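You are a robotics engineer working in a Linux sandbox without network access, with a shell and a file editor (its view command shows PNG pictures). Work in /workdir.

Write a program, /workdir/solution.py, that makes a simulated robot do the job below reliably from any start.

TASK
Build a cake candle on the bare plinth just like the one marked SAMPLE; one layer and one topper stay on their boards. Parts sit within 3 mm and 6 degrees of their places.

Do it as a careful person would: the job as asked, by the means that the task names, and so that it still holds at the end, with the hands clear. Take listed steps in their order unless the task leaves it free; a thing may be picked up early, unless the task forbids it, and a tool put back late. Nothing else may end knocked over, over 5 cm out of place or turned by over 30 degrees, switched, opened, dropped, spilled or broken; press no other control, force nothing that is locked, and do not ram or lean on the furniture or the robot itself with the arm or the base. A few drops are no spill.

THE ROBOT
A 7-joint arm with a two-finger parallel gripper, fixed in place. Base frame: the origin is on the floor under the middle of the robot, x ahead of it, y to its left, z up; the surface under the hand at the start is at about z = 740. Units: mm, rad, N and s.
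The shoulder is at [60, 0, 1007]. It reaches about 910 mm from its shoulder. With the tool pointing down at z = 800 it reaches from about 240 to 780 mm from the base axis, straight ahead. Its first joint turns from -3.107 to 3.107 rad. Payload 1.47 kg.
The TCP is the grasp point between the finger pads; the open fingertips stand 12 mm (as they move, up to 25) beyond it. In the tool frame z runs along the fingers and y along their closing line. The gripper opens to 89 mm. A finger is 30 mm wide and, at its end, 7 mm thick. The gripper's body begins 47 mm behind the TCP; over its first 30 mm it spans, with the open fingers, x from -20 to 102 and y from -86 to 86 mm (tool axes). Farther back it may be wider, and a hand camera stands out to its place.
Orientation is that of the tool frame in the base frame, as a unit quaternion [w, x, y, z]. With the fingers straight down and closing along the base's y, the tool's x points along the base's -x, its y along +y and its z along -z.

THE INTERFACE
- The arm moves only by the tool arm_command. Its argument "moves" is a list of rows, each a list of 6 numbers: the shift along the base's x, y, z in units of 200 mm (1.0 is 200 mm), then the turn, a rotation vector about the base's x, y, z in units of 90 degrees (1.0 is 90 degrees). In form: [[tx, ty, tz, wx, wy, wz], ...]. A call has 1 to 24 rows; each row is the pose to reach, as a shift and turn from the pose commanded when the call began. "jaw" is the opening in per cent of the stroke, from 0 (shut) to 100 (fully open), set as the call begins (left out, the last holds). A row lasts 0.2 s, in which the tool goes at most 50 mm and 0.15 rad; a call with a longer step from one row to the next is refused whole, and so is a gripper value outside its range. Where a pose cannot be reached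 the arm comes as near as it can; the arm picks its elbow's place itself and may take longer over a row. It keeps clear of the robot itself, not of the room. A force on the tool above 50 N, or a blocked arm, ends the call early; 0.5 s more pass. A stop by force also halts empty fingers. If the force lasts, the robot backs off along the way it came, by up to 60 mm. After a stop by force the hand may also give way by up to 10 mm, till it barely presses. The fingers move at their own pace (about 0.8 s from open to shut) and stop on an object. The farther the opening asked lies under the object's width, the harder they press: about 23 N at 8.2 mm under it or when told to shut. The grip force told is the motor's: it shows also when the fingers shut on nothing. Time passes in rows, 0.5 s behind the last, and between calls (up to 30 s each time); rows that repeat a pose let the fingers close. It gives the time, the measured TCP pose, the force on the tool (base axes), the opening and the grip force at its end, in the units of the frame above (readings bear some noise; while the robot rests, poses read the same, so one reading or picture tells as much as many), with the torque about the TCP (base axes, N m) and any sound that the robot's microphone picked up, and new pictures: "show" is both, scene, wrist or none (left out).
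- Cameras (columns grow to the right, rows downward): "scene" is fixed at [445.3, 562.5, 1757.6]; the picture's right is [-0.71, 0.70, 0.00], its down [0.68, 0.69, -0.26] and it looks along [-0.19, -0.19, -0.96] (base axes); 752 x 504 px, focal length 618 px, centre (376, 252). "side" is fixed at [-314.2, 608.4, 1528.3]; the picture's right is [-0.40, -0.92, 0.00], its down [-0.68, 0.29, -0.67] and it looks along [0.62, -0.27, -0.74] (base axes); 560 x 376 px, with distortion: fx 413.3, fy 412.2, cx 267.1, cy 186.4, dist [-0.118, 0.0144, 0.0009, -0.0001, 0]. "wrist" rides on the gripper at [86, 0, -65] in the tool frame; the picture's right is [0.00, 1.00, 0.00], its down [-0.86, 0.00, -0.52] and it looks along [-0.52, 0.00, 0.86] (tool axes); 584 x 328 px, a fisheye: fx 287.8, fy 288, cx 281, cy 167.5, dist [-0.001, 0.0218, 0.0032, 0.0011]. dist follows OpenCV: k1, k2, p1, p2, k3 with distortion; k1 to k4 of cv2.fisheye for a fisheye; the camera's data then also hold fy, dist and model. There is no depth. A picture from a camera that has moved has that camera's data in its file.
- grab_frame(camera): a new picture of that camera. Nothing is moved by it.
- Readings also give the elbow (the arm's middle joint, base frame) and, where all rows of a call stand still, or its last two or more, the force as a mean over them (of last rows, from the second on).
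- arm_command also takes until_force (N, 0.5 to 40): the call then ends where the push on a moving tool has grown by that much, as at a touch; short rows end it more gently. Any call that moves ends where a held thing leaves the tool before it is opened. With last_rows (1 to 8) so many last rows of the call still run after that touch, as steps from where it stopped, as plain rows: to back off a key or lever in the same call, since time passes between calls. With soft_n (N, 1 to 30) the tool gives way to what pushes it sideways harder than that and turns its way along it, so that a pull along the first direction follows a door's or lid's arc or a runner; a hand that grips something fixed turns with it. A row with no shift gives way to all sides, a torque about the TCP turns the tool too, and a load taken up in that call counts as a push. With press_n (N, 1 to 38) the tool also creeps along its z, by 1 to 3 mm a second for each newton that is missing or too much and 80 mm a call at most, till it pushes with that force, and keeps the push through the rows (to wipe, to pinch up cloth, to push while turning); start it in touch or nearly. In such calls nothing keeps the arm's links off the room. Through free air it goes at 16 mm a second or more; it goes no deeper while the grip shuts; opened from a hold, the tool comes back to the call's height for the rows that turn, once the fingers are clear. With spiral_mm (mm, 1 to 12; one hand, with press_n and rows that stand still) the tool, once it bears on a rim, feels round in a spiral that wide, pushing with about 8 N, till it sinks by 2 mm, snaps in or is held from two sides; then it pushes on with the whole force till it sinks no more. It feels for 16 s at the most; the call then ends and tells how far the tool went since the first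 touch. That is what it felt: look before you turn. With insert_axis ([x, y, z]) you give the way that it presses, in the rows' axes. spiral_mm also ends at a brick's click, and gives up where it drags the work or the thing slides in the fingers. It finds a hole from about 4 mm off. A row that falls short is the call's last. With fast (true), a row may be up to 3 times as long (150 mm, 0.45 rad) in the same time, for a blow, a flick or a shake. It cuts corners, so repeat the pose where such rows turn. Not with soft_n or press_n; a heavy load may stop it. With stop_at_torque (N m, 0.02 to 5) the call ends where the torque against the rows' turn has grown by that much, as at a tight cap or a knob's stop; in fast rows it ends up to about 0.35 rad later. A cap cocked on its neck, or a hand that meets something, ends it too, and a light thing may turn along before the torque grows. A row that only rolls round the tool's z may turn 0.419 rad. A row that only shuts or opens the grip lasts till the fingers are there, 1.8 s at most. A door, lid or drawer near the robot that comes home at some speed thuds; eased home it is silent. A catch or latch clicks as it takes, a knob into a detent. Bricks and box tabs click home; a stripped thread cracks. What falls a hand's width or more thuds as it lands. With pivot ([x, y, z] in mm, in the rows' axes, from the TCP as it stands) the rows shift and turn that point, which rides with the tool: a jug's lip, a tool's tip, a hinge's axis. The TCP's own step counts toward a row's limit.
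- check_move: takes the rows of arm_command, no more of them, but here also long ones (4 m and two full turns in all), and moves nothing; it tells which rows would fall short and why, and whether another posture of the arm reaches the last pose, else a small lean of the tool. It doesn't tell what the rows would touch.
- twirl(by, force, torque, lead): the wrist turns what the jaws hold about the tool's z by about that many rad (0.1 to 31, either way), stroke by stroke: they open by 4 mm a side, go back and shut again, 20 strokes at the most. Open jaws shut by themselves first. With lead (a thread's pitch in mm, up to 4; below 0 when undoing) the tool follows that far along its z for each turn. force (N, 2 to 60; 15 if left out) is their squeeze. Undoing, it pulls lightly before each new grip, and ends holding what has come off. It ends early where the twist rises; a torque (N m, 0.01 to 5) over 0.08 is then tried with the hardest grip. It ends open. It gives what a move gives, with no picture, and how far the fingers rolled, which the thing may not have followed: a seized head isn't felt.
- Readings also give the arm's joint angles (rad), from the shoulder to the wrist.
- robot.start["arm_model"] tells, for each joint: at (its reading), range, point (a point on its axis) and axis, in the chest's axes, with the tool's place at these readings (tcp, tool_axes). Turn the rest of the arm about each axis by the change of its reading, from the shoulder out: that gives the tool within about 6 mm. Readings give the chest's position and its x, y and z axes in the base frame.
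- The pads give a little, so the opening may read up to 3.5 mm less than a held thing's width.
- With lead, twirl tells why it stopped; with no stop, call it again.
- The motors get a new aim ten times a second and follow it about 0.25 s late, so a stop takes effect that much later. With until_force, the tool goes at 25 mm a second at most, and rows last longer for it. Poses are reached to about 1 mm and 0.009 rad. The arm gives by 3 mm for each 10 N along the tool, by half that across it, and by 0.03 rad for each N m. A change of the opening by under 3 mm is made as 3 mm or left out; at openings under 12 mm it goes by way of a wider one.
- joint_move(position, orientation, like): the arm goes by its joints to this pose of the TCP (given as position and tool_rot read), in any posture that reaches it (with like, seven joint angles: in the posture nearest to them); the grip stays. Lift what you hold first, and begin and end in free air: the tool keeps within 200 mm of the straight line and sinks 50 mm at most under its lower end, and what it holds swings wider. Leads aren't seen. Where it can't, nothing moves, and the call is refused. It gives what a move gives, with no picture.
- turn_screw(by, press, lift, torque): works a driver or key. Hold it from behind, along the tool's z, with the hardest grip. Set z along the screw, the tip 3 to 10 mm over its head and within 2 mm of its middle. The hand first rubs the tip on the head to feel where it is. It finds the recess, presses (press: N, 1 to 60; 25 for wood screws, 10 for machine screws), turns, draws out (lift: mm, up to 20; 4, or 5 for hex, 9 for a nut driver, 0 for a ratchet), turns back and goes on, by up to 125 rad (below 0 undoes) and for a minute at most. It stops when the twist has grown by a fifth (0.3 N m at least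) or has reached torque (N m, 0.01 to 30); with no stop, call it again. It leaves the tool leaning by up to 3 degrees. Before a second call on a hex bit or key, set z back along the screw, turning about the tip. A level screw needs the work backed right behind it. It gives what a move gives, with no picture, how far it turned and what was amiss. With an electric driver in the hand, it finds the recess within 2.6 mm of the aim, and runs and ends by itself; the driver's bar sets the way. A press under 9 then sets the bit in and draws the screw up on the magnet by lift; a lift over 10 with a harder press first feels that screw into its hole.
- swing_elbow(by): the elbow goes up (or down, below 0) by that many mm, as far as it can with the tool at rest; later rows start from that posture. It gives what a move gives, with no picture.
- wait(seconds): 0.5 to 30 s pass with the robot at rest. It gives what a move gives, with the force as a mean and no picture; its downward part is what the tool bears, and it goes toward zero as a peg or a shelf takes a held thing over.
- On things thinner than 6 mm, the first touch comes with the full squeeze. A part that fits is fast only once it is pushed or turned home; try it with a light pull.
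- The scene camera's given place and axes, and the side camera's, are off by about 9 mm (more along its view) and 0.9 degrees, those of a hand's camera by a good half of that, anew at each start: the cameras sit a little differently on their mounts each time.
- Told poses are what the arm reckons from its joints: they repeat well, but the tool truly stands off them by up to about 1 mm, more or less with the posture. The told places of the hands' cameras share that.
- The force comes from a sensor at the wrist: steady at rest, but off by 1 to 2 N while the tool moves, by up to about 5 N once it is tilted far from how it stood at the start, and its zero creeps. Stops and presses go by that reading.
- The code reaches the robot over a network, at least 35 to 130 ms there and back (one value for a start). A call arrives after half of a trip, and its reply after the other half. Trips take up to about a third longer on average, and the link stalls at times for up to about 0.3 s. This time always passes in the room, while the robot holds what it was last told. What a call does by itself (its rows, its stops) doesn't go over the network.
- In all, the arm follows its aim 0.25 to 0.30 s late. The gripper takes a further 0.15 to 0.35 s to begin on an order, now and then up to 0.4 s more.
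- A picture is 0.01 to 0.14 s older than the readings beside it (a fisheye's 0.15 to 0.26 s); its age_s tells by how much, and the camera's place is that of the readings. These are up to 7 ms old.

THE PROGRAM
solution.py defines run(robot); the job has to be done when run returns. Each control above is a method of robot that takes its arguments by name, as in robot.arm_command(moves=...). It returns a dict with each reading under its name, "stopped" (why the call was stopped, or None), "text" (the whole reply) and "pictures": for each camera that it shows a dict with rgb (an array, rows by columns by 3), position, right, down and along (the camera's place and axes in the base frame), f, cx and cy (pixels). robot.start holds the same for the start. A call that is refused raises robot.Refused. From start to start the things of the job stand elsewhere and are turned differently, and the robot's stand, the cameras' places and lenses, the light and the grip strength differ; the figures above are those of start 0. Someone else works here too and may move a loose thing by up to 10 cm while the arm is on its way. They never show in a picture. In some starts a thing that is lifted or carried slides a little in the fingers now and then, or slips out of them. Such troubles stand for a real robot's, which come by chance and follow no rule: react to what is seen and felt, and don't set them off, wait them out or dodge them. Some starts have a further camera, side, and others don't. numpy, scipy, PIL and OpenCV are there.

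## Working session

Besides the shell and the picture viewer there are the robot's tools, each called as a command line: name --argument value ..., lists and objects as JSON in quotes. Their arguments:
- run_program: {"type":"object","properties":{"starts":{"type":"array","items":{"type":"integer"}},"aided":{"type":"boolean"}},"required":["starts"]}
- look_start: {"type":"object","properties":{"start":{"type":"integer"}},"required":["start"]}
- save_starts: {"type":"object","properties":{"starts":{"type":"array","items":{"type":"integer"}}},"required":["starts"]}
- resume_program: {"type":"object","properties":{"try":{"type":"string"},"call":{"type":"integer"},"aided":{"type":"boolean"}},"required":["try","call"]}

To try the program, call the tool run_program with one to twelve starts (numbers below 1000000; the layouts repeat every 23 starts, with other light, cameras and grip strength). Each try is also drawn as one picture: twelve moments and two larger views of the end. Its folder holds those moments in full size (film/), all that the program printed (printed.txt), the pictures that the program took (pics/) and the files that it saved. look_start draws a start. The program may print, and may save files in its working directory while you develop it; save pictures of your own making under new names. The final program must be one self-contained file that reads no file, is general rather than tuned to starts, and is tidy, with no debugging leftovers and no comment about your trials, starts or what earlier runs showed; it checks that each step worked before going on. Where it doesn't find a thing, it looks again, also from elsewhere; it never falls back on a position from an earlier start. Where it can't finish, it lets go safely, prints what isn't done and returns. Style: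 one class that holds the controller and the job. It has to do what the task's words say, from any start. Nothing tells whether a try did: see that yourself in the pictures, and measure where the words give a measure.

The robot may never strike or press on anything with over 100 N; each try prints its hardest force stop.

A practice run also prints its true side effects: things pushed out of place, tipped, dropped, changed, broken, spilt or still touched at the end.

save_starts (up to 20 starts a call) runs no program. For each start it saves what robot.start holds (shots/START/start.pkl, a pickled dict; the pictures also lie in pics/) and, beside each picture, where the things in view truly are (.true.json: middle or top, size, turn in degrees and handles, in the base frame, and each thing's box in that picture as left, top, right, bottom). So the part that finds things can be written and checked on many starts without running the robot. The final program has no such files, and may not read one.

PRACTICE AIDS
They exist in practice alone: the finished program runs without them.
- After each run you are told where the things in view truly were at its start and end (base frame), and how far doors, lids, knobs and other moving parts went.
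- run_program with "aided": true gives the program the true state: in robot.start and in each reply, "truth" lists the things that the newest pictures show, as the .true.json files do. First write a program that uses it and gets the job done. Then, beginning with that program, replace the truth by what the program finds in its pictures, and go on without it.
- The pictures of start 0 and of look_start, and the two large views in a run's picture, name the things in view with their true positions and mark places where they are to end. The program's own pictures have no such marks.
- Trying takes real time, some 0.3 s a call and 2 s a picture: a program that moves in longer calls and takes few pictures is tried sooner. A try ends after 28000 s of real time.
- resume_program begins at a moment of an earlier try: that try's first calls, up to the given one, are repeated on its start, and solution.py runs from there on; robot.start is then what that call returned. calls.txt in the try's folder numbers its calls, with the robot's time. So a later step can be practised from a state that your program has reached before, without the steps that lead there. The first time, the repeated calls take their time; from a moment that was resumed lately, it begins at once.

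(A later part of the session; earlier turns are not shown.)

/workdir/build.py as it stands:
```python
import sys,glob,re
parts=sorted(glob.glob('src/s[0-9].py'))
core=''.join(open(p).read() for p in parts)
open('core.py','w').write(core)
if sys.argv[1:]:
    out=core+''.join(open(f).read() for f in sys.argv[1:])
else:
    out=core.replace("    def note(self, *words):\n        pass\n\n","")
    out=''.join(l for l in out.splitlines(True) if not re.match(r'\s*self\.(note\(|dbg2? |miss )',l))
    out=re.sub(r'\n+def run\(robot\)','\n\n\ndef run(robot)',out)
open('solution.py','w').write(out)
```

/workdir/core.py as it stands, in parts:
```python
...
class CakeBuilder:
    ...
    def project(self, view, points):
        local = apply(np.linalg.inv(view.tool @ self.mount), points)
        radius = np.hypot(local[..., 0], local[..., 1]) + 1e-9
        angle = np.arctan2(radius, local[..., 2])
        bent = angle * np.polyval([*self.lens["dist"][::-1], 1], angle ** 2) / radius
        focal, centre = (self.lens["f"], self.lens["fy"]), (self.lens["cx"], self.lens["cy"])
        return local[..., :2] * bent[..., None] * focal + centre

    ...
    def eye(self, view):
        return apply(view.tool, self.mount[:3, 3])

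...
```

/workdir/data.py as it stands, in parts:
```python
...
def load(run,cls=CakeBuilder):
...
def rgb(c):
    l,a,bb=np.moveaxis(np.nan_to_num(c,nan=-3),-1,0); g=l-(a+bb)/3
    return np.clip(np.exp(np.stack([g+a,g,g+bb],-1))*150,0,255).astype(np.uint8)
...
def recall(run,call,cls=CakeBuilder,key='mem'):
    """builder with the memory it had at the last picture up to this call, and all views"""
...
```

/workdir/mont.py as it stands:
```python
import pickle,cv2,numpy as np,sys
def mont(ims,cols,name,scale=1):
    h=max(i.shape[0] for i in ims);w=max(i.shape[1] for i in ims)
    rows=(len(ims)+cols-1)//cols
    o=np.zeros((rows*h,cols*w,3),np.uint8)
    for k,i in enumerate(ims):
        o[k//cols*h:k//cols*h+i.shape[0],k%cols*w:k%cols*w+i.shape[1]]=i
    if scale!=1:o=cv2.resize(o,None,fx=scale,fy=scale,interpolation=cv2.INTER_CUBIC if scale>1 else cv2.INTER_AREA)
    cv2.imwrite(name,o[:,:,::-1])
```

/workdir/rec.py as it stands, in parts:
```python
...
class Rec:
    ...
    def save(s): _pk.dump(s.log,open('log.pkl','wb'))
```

run_program --starts '[507,510,505,509,502,503]' --aided true

```text
start 507: the program ran to its end; ended at 520 s after 299 calls; force stops 0; side effects: none; picture: runs/038_start507/film.png
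truly, at the start (base frame, mm): cake plinth middle [453.0, 558.0, 791.0], turned -151.0 degrees; brown wax layer middle [622.0, 425.0, 758.0], turned -40.0 degrees; pink wax layer middle [519.0, 303.0, 758.0], turned -40.0 degrees; yellow wax layer middle [232.0, 658.0, 758.0], turned -50.0 degrees; cream wax layer middle [571.0, 364.0, 758.0], turned -40.0 degrees; white wax layer middle [293.0, 710.0, 758.0], turned -50.0 degrees; cream swirl middle [181.0, 616.0, 761.0], turned -50.0 degrees; cream swirl middle [477.0, 252.0, 761.0], turned -40.0 degrees; wax macaron middle [516.0, 219.0, 756.0], turned -40.0 degrees; wax heart middle [437.0, 286.0, 759.0], turned -40.0 degrees; wax strawberry middle [148.0, 656.0, 759.0], turned -50.0 degrees; wax blueberry middle [215.0, 576.0, 756.0], turned -50.0 degrees; macaron layer board middle [549.0, 338.0, 751.0], turned -40.0 degrees; strawberry layer board middle [267.0, 688.0, 751.0], turned -50.0 degrees
truly, at the end (base frame, mm): cake plinth middle [453.0, 558.0, 791.0], turned -150.0 degrees; brown wax layer middle [453.0, 558.0, 762.0], turned 30.0 degrees; pink wax layer middle [453.0, 558.0, 774.0], turned 30.0 degrees; yellow wax layer middle [453.0, 558.0, 786.0], turned -150.0 degrees; cream wax layer middle [454.0, 558.0, 798.0], turned 29.0 degrees; white wax layer middle [454.0, 559.0, 810.0], turned -150.0 degrees; cream swirl middle [431.0, 545.0, 825.0], turned 28.0 degrees; cream swirl middle [476.0, 571.0, 825.0], turned -154.0 degrees; wax macaron middle [499.0, 585.0, 820.0], turned -150.0 degrees; wax heart middle [454.0, 558.0, 823.0], turned 29.0 degrees; wax strawberry middle [409.0, 532.0, 823.0], turned 28.0 degrees; wax blueberry middle [215.0, 576.0, 756.0], turned -50.0 degrees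; strawberry layer board middle [267.0, 688.0, 751.0], turned -50.0 degrees; green wax layer middle [354.0, 761.0, 758.0], turned -50.0 degrees; sample cake candle middle [597.0, 674.0, 791.0], turned -65.0 degrees; macaron layer board middle [549.0, 338.0, 751.0], turned -40.0 degrees
The sample, from the bottom up: brown, pink, yellow, cream, white, heart, strawberry, macaron
The cake candle is finished.
t 520.2 cpu 44 calls 300

start 510: the program ran to its end; ended at 517 s after 293 calls; force stops 0; side effects: none; picture: runs/038_start510/film.png
truly, at the start (base frame, mm): cake plinth middle [493.0, 521.0, 791.0], turned 33.0 degrees; brown wax layer middle [700.0, 385.0, 758.0], turned -49.0 degrees; pink wax layer middle [579.0, 280.0, 758.0], turned -49.0 degrees; yellow wax layer middle [217.0, 655.0, 758.0], turned -56.0 degrees; cream wax layer middle [639.0, 333.0, 758.0], turned -49.0 degrees; white wax layer middle [284.0, 700.0, 758.0], turned -56.0 degrees; cream swirl middle [163.0, 618.0, 761.0], turned -56.0 degrees; cream swirl middle [529.0, 237.0, 761.0], turned -49.0 degrees; wax macaron middle [563.0, 198.0, 756.0], turned -49.0 degrees; wax heart middle [495.0, 276.0, 759.0], turned -49.0 degrees; wax strawberry middle [133.0, 661.0, 759.0], turned -56.0 degrees; wax blueberry middle [192.0, 575.0, 756.0], turned -56.0 degrees
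truly, at the end (base frame, mm): cake plinth middle [493.0, 521.0, 791.0], turned 33.0 degrees; brown wax layer middle [493.0, 520.0, 762.0], turned 33.0 degrees; pink wax layer middle [493.0, 521.0, 774.0], turned 33.0 degrees; yellow wax layer middle [493.0, 521.0, 786.0], turned -147.0 degrees; cream wax layer middle [494.0, 521.0, 798.0], turned -147.0 degrees; white wax layer middle [493.0, 521.0, 810.0], turned -147.0 degrees; cream swirl middle [471.0, 507.0, 825.0], turned -153.0 degrees; cream swirl middle [515.0, 535.0, 825.0], turned -173.0 degrees; wax macaron middle [450.0, 492.0, 820.0], turned 31.0 degrees; wax heart middle [493.0, 520.0, 823.0], turned 33.0 degrees; wax strawberry middle [537.0, 549.0, 823.0], turned 18.0 degrees; sample cake candle middle [646.0, 623.0, 791.0], turned -38.0 degrees; green wax layer middle [350.0, 744.0, 758.0], turned -56.0 degrees; strawberry layer board middle [255.0, 681.0, 751.0], turned -56.0 degrees; wax blueberry middle [192.0, 575.0, 756.0], turned -56.0 degrees; macaron layer board middle [613.0, 310.0, 751.0], turned -49.0 degrees
The sample, from the bottom up: brown, pink, yellow, cream, white, heart, strawberry, macaron
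The cake candle is finished.
t 516.7 cpu 58 calls 294

start 505: the program ran to its end; ended at 439 s after 255 calls; force stops 0; side effects: none; picture: runs/038_start505/film.png
truly, at the start (base frame, mm): cake plinth middle [292.0, 405.0, 791.0], turned -43.0 degrees; brown wax layer middle [585.0, 293.0, 758.0], turned -61.0 degrees; pink wax layer middle [445.0, 216.0, 758.0], turned -61.0 degrees; yellow wax layer middle [112.0, 510.0, 758.0], turned -43.0 degrees; cream wax layer middle [515.0, 254.0, 758.0], turned -61.0 degrees; white wax layer middle [167.0, 568.0, 758.0], turned -43.0 degrees; cream swirl middle [67.0, 462.0, 761.0], turned -43.0 degrees; cream swirl middle [387.0, 184.0, 761.0], turned -61.0 degrees; wax macaron middle [412.0, 139.0, 756.0], turned -61.0 degrees; wax heart middle [362.0, 230.0, 759.0], turned -61.0 degrees; wax strawberry middle [29.0, 497.0, 759.0], turned -43.0 degrees; macaron layer board middle [485.0, 238.0, 751.0], turned -61.0 degrees
truly, at the end (base frame, mm): cake plinth middle [292.0, 405.0, 791.0], turned -43.0 degrees; brown wax layer middle [292.0, 405.0, 762.0], turned -42.0 degrees; pink wax layer middle [292.0, 405.0, 774.0], turned -42.0 degrees; yellow wax layer middle [291.0, 405.0, 786.0], turned -42.0 degrees; cream wax layer middle [291.0, 405.0, 798.0], turned -42.0 degrees; white wax layer middle [291.0, 405.0, 810.0], turned -43.0 degrees; cream swirl middle [311.0, 388.0, 825.0], turned 176.0 degrees; cream swirl middle [273.0, 422.0, 825.0], turned -49.0 degrees; wax macaron middle [253.0, 441.0, 820.0], turned -44.0 degrees; wax heart middle [291.0, 405.0, 823.0], turned -43.0 degrees; wax strawberry middle [329.0, 370.0, 823.0], turned -41.0 degrees; wax blueberry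 middle [104.0, 426.0, 756.0], turned -43.0 degrees; strawberry layer board middle [143.0, 543.0, 751.0], turned -43.0 degrees; green wax layer middle [222.0, 626.0, 758.0], turned -43.0 degrees; sample cake candle middle [445.0, 580.0, 791.0], turned -51.0 degrees; macaron layer board middle [485.0, 238.0, 751.0], turned -61.0 degrees
The sample, from the bottom up: brown, pink, yellow, cream, white, heart, strawberry, macaron
The cake candle is finished.
t 438.4 cpu 42 calls 256

start 509: the program ran to its end; ended at 437 s after 266 calls; force stops 0; side effects: none; picture: runs/038_start509/film.png
truly, at the start (base frame, mm): cake plinth middle [477.0, 354.0, 791.0], turned -13.0 degrees; brown wax layer middle [657.0, 234.0, 758.0], turned -44.0 degrees; pink wax layer middle [545.0, 119.0, 758.0], turned -44.0 degrees; yellow wax layer middle [275.0, 501.0, 758.0], turned -45.0 degrees; cream wax layer middle [601.0, 176.0, 758.0], turned -44.0 degrees; white wax layer middle [332.0, 558.0, 758.0], turned -45.0 degrees; cream swirl middle [229.0, 455.0, 761.0], turned -45.0 degrees; cream swirl middle [500.0, 71.0, 761.0], turned -44.0 degrees; wax macaron middle [537.0, 35.0, 756.0], turned -44.0 degrees; wax heart middle [462.0, 107.0, 759.0], turned -44.0 degrees; wax strawberry middle [192.0, 491.0, 759.0], turned -45.0 degrees; wax blueberry middle [265.0, 418.0, 756.0], turned -45.0 degrees; strawberry layer board middle [308.0, 534.0, 751.0], turned -45.0 degrees; green wax layer middle [389.0, 614.0, 758.0], turned -45.0 degrees; sample cake candle middle [606.0, 502.0, 791.0], turned -81.0 degrees; macaron layer board middle [577.0, 152.0, 751.0], turned -44.0 degrees
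truly, at the end (base frame, mm): cake plinth middle [477.0, 354.0, 791.0], turned -13.0 degrees; brown wax layer middle [477.0, 354.0, 762.0], turned -13.0 degrees; pink wax layer middle [477.0, 354.0, 774.0], turned -12.0 degrees; yellow wax layer middle [477.0, 354.0, 786.0], turned -12.0 degrees; cream wax layer middle [477.0, 354.0, 798.0], turned -12.0 degrees; white wax layer middle [478.0, 354.0, 810.0], turned -12.0 degrees; cream swirl middle [503.0, 349.0, 825.0], turned 125.0 degrees; cream swirl middle [451.0, 360.0, 825.0], turned -22.0 degrees; wax macaron middle [427.0, 365.0, 820.0], turned -22.0 degrees; wax heart middle [478.0, 354.0, 823.0], turned -12.0 degrees; wax strawberry middle [528.0, 343.0, 823.0], turned -16.0 degrees; wax blueberry middle [265.0, 418.0, 756.0], turned -45.0 degrees; strawberry layer board middle [308.0, 534.0, 751.0], turned -45.0 degrees; green wax layer middle [389.0, 614.0, 758.0], turned -45.0 degrees; sample cake candle middle [606.0, 502.0, 791.0], turned -81.0 degrees; macaron layer board middle [577.0, 152.0, 751.0], turned -44.0 degrees
The sample, from the bottom up: brown, pink, yellow, cream, white, heart, strawberry, macaron
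Setback: the cream part slipped out of the fingers.
The cake candle is finished.
t 436.8 cpu 42 calls 267

start 502: the program ran to its end; ended at 436 s after 256 calls; force stops 0; side effects: none; picture: runs/038_start502/film.png
truly, at the start (base frame, mm): cake plinth middle [335.0, 493.0, 791.0], turned -40.0 degrees; brown wax layer middle [611.0, 313.0, 758.0], turned -64.0 degrees; pink wax layer middle [467.0, 243.0, 758.0], turned -64.0 degrees; yellow wax layer middle [91.0, 564.0, 758.0], turned -48.0 degrees; cream wax layer middle [539.0, 278.0, 758.0], turned -64.0 degrees; white wax layer middle [151.0, 618.0, 758.0], turned -48.0 degrees; cream swirl middle [42.0, 520.0, 761.0], turned -48.0 degrees; cream swirl middle [407.0, 214.0, 761.0], turned -64.0 degrees; wax macaron middle [430.0, 168.0, 756.0], turned -64.0 degrees; wax heart middle [385.0, 261.0, 759.0], turned -64.0 degrees; wax strawberry middle [7.0, 559.0, 759.0], turned -48.0 degrees; macaron layer board middle [508.0, 263.0, 751.0], turned -64.0 degrees; sample cake candle middle [475.0, 576.0, 791.0], turned -72.0 degrees
truly, at the end (base frame, mm): cake plinth middle [335.0, 493.0, 791.0], turned -40.0 degrees; brown wax layer middle [336.0, 493.0, 762.0], turned -40.0 degrees; pink wax layer middle [336.0, 493.0, 774.0], turned -40.0 degrees; yellow wax layer middle [336.0, 493.0, 786.0], turned -41.0 degrees; cream wax layer middle [335.0, 494.0, 798.0], turned -41.0 degrees; white wax layer middle [336.0, 493.0, 810.0], turned -40.0 degrees; cream swirl middle [355.0, 477.0, 825.0], turned 140.0 degrees; cream swirl middle [316.0, 510.0, 825.0], turned -41.0 degrees; wax macaron middle [296.0, 526.0, 820.0], turned -40.0 degrees; wax heart middle [336.0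, 493.0, 823.0], turned -39.0 degrees; wax strawberry middle [376.0, 460.0, 823.0], turned -40.0 degrees; strawberry layer board middle [125.0, 595.0, 751.0], turned -48.0 degrees; wax blueberry middle [77.0, 481.0, 756.0], turned -48.0 degrees; green wax layer middle [210.0, 671.0, 758.0], turned -48.0 degrees; sample cake candle middle [475.0, 576.0, 791.0], turned -72.0 degrees; macaron layer board middle [508.0, 263.0, 751.0], turned -64.0 degrees
The sample, from the bottom up: brown, pink, yellow, cream, white, heart, strawberry, macaron
The cake candle is finished.
t 435.9 cpu 46 calls 257

start 503: the program ran to its end; ended at 490 s after 278 calls; force stops 0; side effects: none; picture: runs/038_start503/film.png
truly, at the start (base frame, mm): cake plinth middle [425.0, 519.0, 791.0], turned 19.0 degrees; brown wax layer middle [610.0, 455.0, 758.0], turned -44.0 degrees; pink wax layer middle [499.0, 340.0, 758.0], turned -44.0 degrees; yellow wax layer middle [183.0, 680.0, 758.0], turned -33.0 degrees; cream wax layer middle [555.0, 398.0, 758.0], turned -44.0 degrees; white wax layer middle [227.0, 747.0, 758.0], turned -33.0 degrees; cream swirl middle [147.0, 624.0, 761.0], turned -33.0 degrees; cream swirl middle [454.0, 292.0, 761.0], turned -44.0 degrees; wax macaron middle [491.0, 256.0, 756.0], turned -44.0 degrees; wax heart middle [416.0, 328.0, 759.0], turned -44.0 degrees; wax strawberry middle [103.0, 653.0, 759.0], turned -33.0 degrees; wax blueberry middle [190.0, 596.0, 756.0], turned -33.0 degrees
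truly, at the end (base frame, mm): cake plinth middle [424.0, 514.0, 791.0], turned 17.0 degrees; brown wax layer middle [425.0, 515.0, 762.0], turned 17.0 degrees; pink wax layer middle [425.0, 515.0, 774.0], turned 17.0 degrees; yellow wax layer middle [424.0, 514.0, 786.0], turned 17.0 degrees; cream wax layer middle [425.0, 514.0, 798.0], turned 17.0 degrees; white wax layer middle [424.0, 514.0, 810.0], turned 17.0 degrees; cream swirl middle [400.0, 506.0, 825.0], turned 16.0 degrees; cream swirl middle [449.0, 522.0, 825.0], turned -150.0 degrees; wax macaron middle [375.0, 498.0, 820.0], turned 16.0 degrees; wax heart middle [424.0, 514.0, 823.0], turned 18.0 degrees; wax strawberry middle [474.0, 529.0, 823.0], turned 16.0 degrees; wax blueberry middle [190.0, 596.0, 756.0], turned -33.0 degrees; sample cake candle middle [537.0, 727.0, 791.0], turned -62.0 degrees; macaron layer board middle [531.0, 373.0, 751.0], turned -44.0 degrees; strawberry layer board middle [208.0, 718.0, 751.0], turned -33.0 degrees; green wax layer middle [271.0, 813.0, 758.0], turned -33.0 degrees
The sample, from the bottom up: brown, pink, yellow, cream, white, heart, strawberry, macaron
The cake candle is finished.
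t 489.8 cpu 47 calls 279
```

```bash
cd /workdir && grep -nE "plinth|lowered|pick|seat" runs/038_start503/notes.txt | cut -c1-150 | tail -32; cat > t81.py <<'E'
import pickle,sys,numpy as np
L=pickle.load(open(sys.argv[1]+'/log.pkl','rb')); last=None
for i,e in enumerate(L):
    for t in e['reply'].get('truth',[]):
        if t['name']=='cake plinth':
            v=(*np.round(t['centre'][:2]),round(t['yaw']))
            if v!=last: print(i,e['call'],v); last=v
E
python3 t81.py runs/038_start503
```

```text
36: 119 plinth ((0.28), 12) [425.6, 518.3]
40: 128 seat cream [0.1, -0.5, 0.0, 0.1]
44: 132 seat white [-113.7, 279.4, -52.0, 52.2]
50: 143 seat white [-158.4, 245.5, -52.0, 52.6]
51: 143 pick white [0.0, 0.0, 24.1] 0.0 
53: 152 plinth ((0.203), 12) [425.5, 518.8]
58: 161 seat white [-0.5, -0.2, 0.0, 0.4]
61: 165 seat heart [-70.5, -177.9, -64.0, 63.0]
62: 165 pick heart [0.0, 0.0, 27.9] 0.0 
64: 174 plinth ((0.294), 12) [425.2, 518.2]
65: 176 lowered heart -0.4 0.0
68: 182 seat heart [0.1, -0.8, 0.0, 0.8]
71: 186 seat strawberry [-314.3, 229.2, -64.0, 5.6]
72: 186 pick strawberry [0.0, 0.0, 26.9] 0.0 
74: 197 plinth ((0.151), 12) [425.3, 519.2]
75: 199 lowered strawberry 0.2 0.0
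78: 206 seat strawberry [-0.7, -0.2, 0.0, 0.0]
81: 212 seat macaron [28.1, -270.2, -64.0, 3.1]
82: 212 pick macaron [0.0, 0.0, 27.4] 0.0 
84: 221 plinth ((0.168), 12) [425.3, 518.1]
85: 223 lowered macaron -0.1 0.0
88: 229 seat macaron [-0.5, -1.0, 0.0, 0.0]
91: 233 seat swirl [-204.0, 189.0, -64.0, 5.6]
92: 233 pick swirl [0.0, 4.5, 29.0] 0.2 
94: 242 plinth ((0.202), 12) [424.9, 519.3]
95: 246 lowered swirl 0.2 0.0
98: 253 seat swirl [0.2, 0.4, 0.0, 0.0]
101: 257 seat swirl [-72.2, -224.0, -64.0, 2.6]
102: 257 pick swirl [0.0, -2.5, 30.6] 0.4 
104: 267 plinth ((0.116), 12) [425.5, 518.1]
105: 269 lowered swirl 8.9 13.7
109: 278 seat swirl [-0.3, -1.0, 0.0, 0.0]
0 start (np.float64(425.0), np.float64(519.0), 19)
270 arm_command (np.float64(424.0), np.float64(516.0), 18)
271 arm_command (np.float64(424.0), np.float64(514.0), 17)
```

```bash
cd /workdir && cat > t82.py <<'E'
from data import *
b,V,L=recall('038_start505',254); 
from PIL import Image
tiles=[]
for c,v in V.items():
    for t in v.raw:
        if t['name'] in('cream swirl','wax strawberry','wax macaron'):
            d=np.linalg.norm(b.eye(v)-t['centre'])
            if d<150:
                x,y=b.project(v,np.array(t['centre'],float)); r=int(18*288/d)
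                if r<x<584-r and r<y<328-r: tiles.append((t['name'],d,cv2.resize(v.rgb[int(y)-r:int(y)+r,int(x)-r:int(x)+r],(250,250),interpolation=cv2.INTER_CUBIC)))
tiles.sort(key=lambda t:(t[0],t[1])); print([(t[0],round(t[1])) for t in tiles])
sel=[]
for n in('cream swirl','wax strawberry','wax macaron'): sel+=[t[2] for t in tiles if t[0]==n][:4 if n[0]=='c' else 2]
while len(sel)<8: sel.append(0*sel[0])
Image.fromarray(np.vstack([np.hstack(sel[:4]),np.hstack(sel[4:8])])).save('v/round.png')
E
python3 t82.py; python3 - <<'E'
import pickle
L=pickle.load(open('/workdir/runs/038_start505/log.pkl','rb'))
seen=set()
for e in L[::-1]:
    for t in e['reply'].get('truth',[]):
        if t['name'] not in seen and ('layer' not in t['name'] or 'white' in t['name']): seen.add(t['name']); print({k:v for k,v in t.items() if k not in('box','boxes')})
E
```

```text
[('cream swirl', 109), ('cream swirl', 110), ('cream swirl', 133), ('cream swirl', 142), ('wax macaron', 118), ('wax strawberry', 117), ('wax strawberry', 142)]
{'name': 'cake plinth', 'centre': [292.0, 405.0, 791.0], 'size': [172.0, 80.0, 103.0], 'yaw': -43.0, 'tilt': 0, 'foot_top_z': [740.0, 843.0]}
{'name': 'white wax layer', 'centre': [291.0, 405.0, 810.0], 'size': [136.0, 50.0, 12.0], 'yaw': -43.0, 'tilt': 0, 'foot_top_z': [804.0, 816.0]}
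{'name': 'cream swirl', 'centre': [311.0, 388.0, 825.0], 'size': [22.0, 22.0, 18.0], 'yaw': 176.0, 'tilt': 0, 'foot_top_z': [816.0, 834.0]}
{'name': 'wax macaron', 'centre': [253.0, 441.0, 820.0], 'size': [22.0, 22.0, 27.0], 'yaw': -44.0, 'tilt': 0, 'foot_top_z': [807.0, 834.0]}
{'name': 'wax heart', 'centre': [291.0, 405.0, 823.0], 'size': [23.0, 13.0, 32.0], 'yaw': -43.0, 'tilt': 0, 'foot_top_z': [807.0, 839.0]}
{'name': 'wax strawberry', 'centre': [329.0, 370.0, 823.0], 'size': [21.0, 21.0, 33.0], 'yaw': -41.0, 'tilt': 0, 'foot_top_z': [807.0, 840.0]}
{'name': 'wax blueberry', 'centre': [104.0, 426.0, 756.0], 'size': [19.0, 19.0, 26.0], 'yaw': -43.0, 'tilt': 0, 'foot_top_z': [743.0, 769.0]}
{'name': 'sample cake candle', 'centre': [445.0, 580.0, 791.0], 'size': [172.0, 80.0, 103.0], 'yaw': -51.0, 'tilt': 0, 'foot_top_z': [740.0, 843.0]}
{'name': 'brass candle cup', 'centre': [805.0, -62.0, 756.0], 'size': [30.0, 30.0, 26.0], 'yaw': -45.0, 'tilt': 0, 'foot_top_z': [743.0, 769.0]}
{'name': 'red chime candle', 'centre': [844.0, -23.0, 778.0], 'size': [13.0, 13.0, 73.0], 'yaw': -45.0, 'tilt': 0, 'foot_top_z': [742.0, 815.0]}
{'name': 'toadstool deck', 'centre': [932.0, 34.0, 768.0], 'size': [58.0, 58.0, 32.0], 'yaw': -45.0, 'tilt': 0, 'foot_top_z': [752.0, 784.0]}
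{'name': 'cup board', 'centre': [912.0, -40.0, 751.0], 'size': [184.0, 256.0, 22.0], 'yaw': -45.0, 'tilt': 0, 'foot_top_z': [740.0, 762.0]}
```

View /workdir/v/round.png

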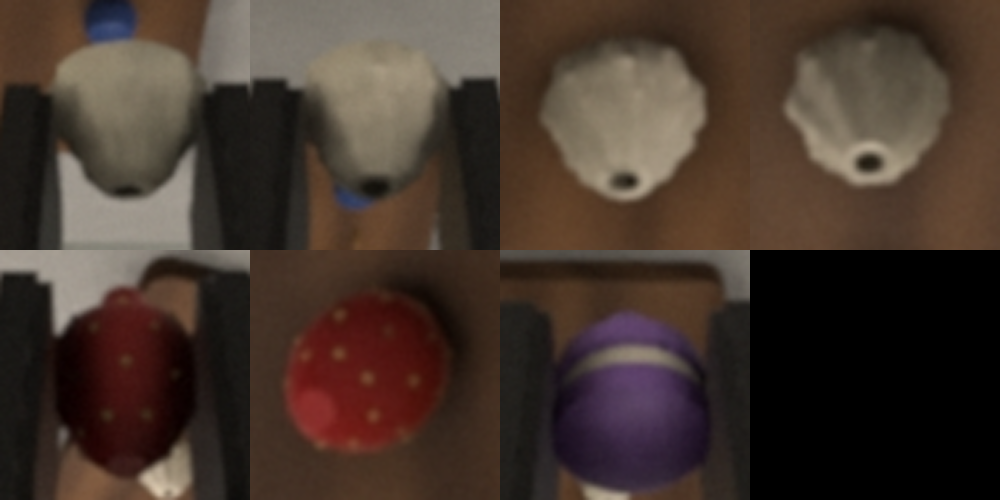

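```bash
cd /workdir && python3 build.py && diff final_v6.py solution.py; awk 'length>100' solution.py | wc -l; cp solution.py final_v7.py
```

```text
251c251,253
<         faces = [(2 * radius, shift(z=height))]
---
>         # A swirl is widest so low down that only a higher hold leaves room to pitch the hand.
>         rises = (0, 1.2) if kind == "swirl" else (0,)
>         faces = [(2 * radius, shift(z=height + rise)) for rise in rises]
1315a1318
>         sides = [self.within_reach(self.raised(side)) for side in sides]
1322,1325c1325,1328
<             self.travel(self.within_reach(self.raised(beside)))
<             found = self.track_plinth([self.photograph()])
<             if found:
<                 return
---
>             if self.solve(beside) is not None:
>                 self.travel(beside)
>                 if self.track_plinth([self.photograph()]):
>                     return
0
```

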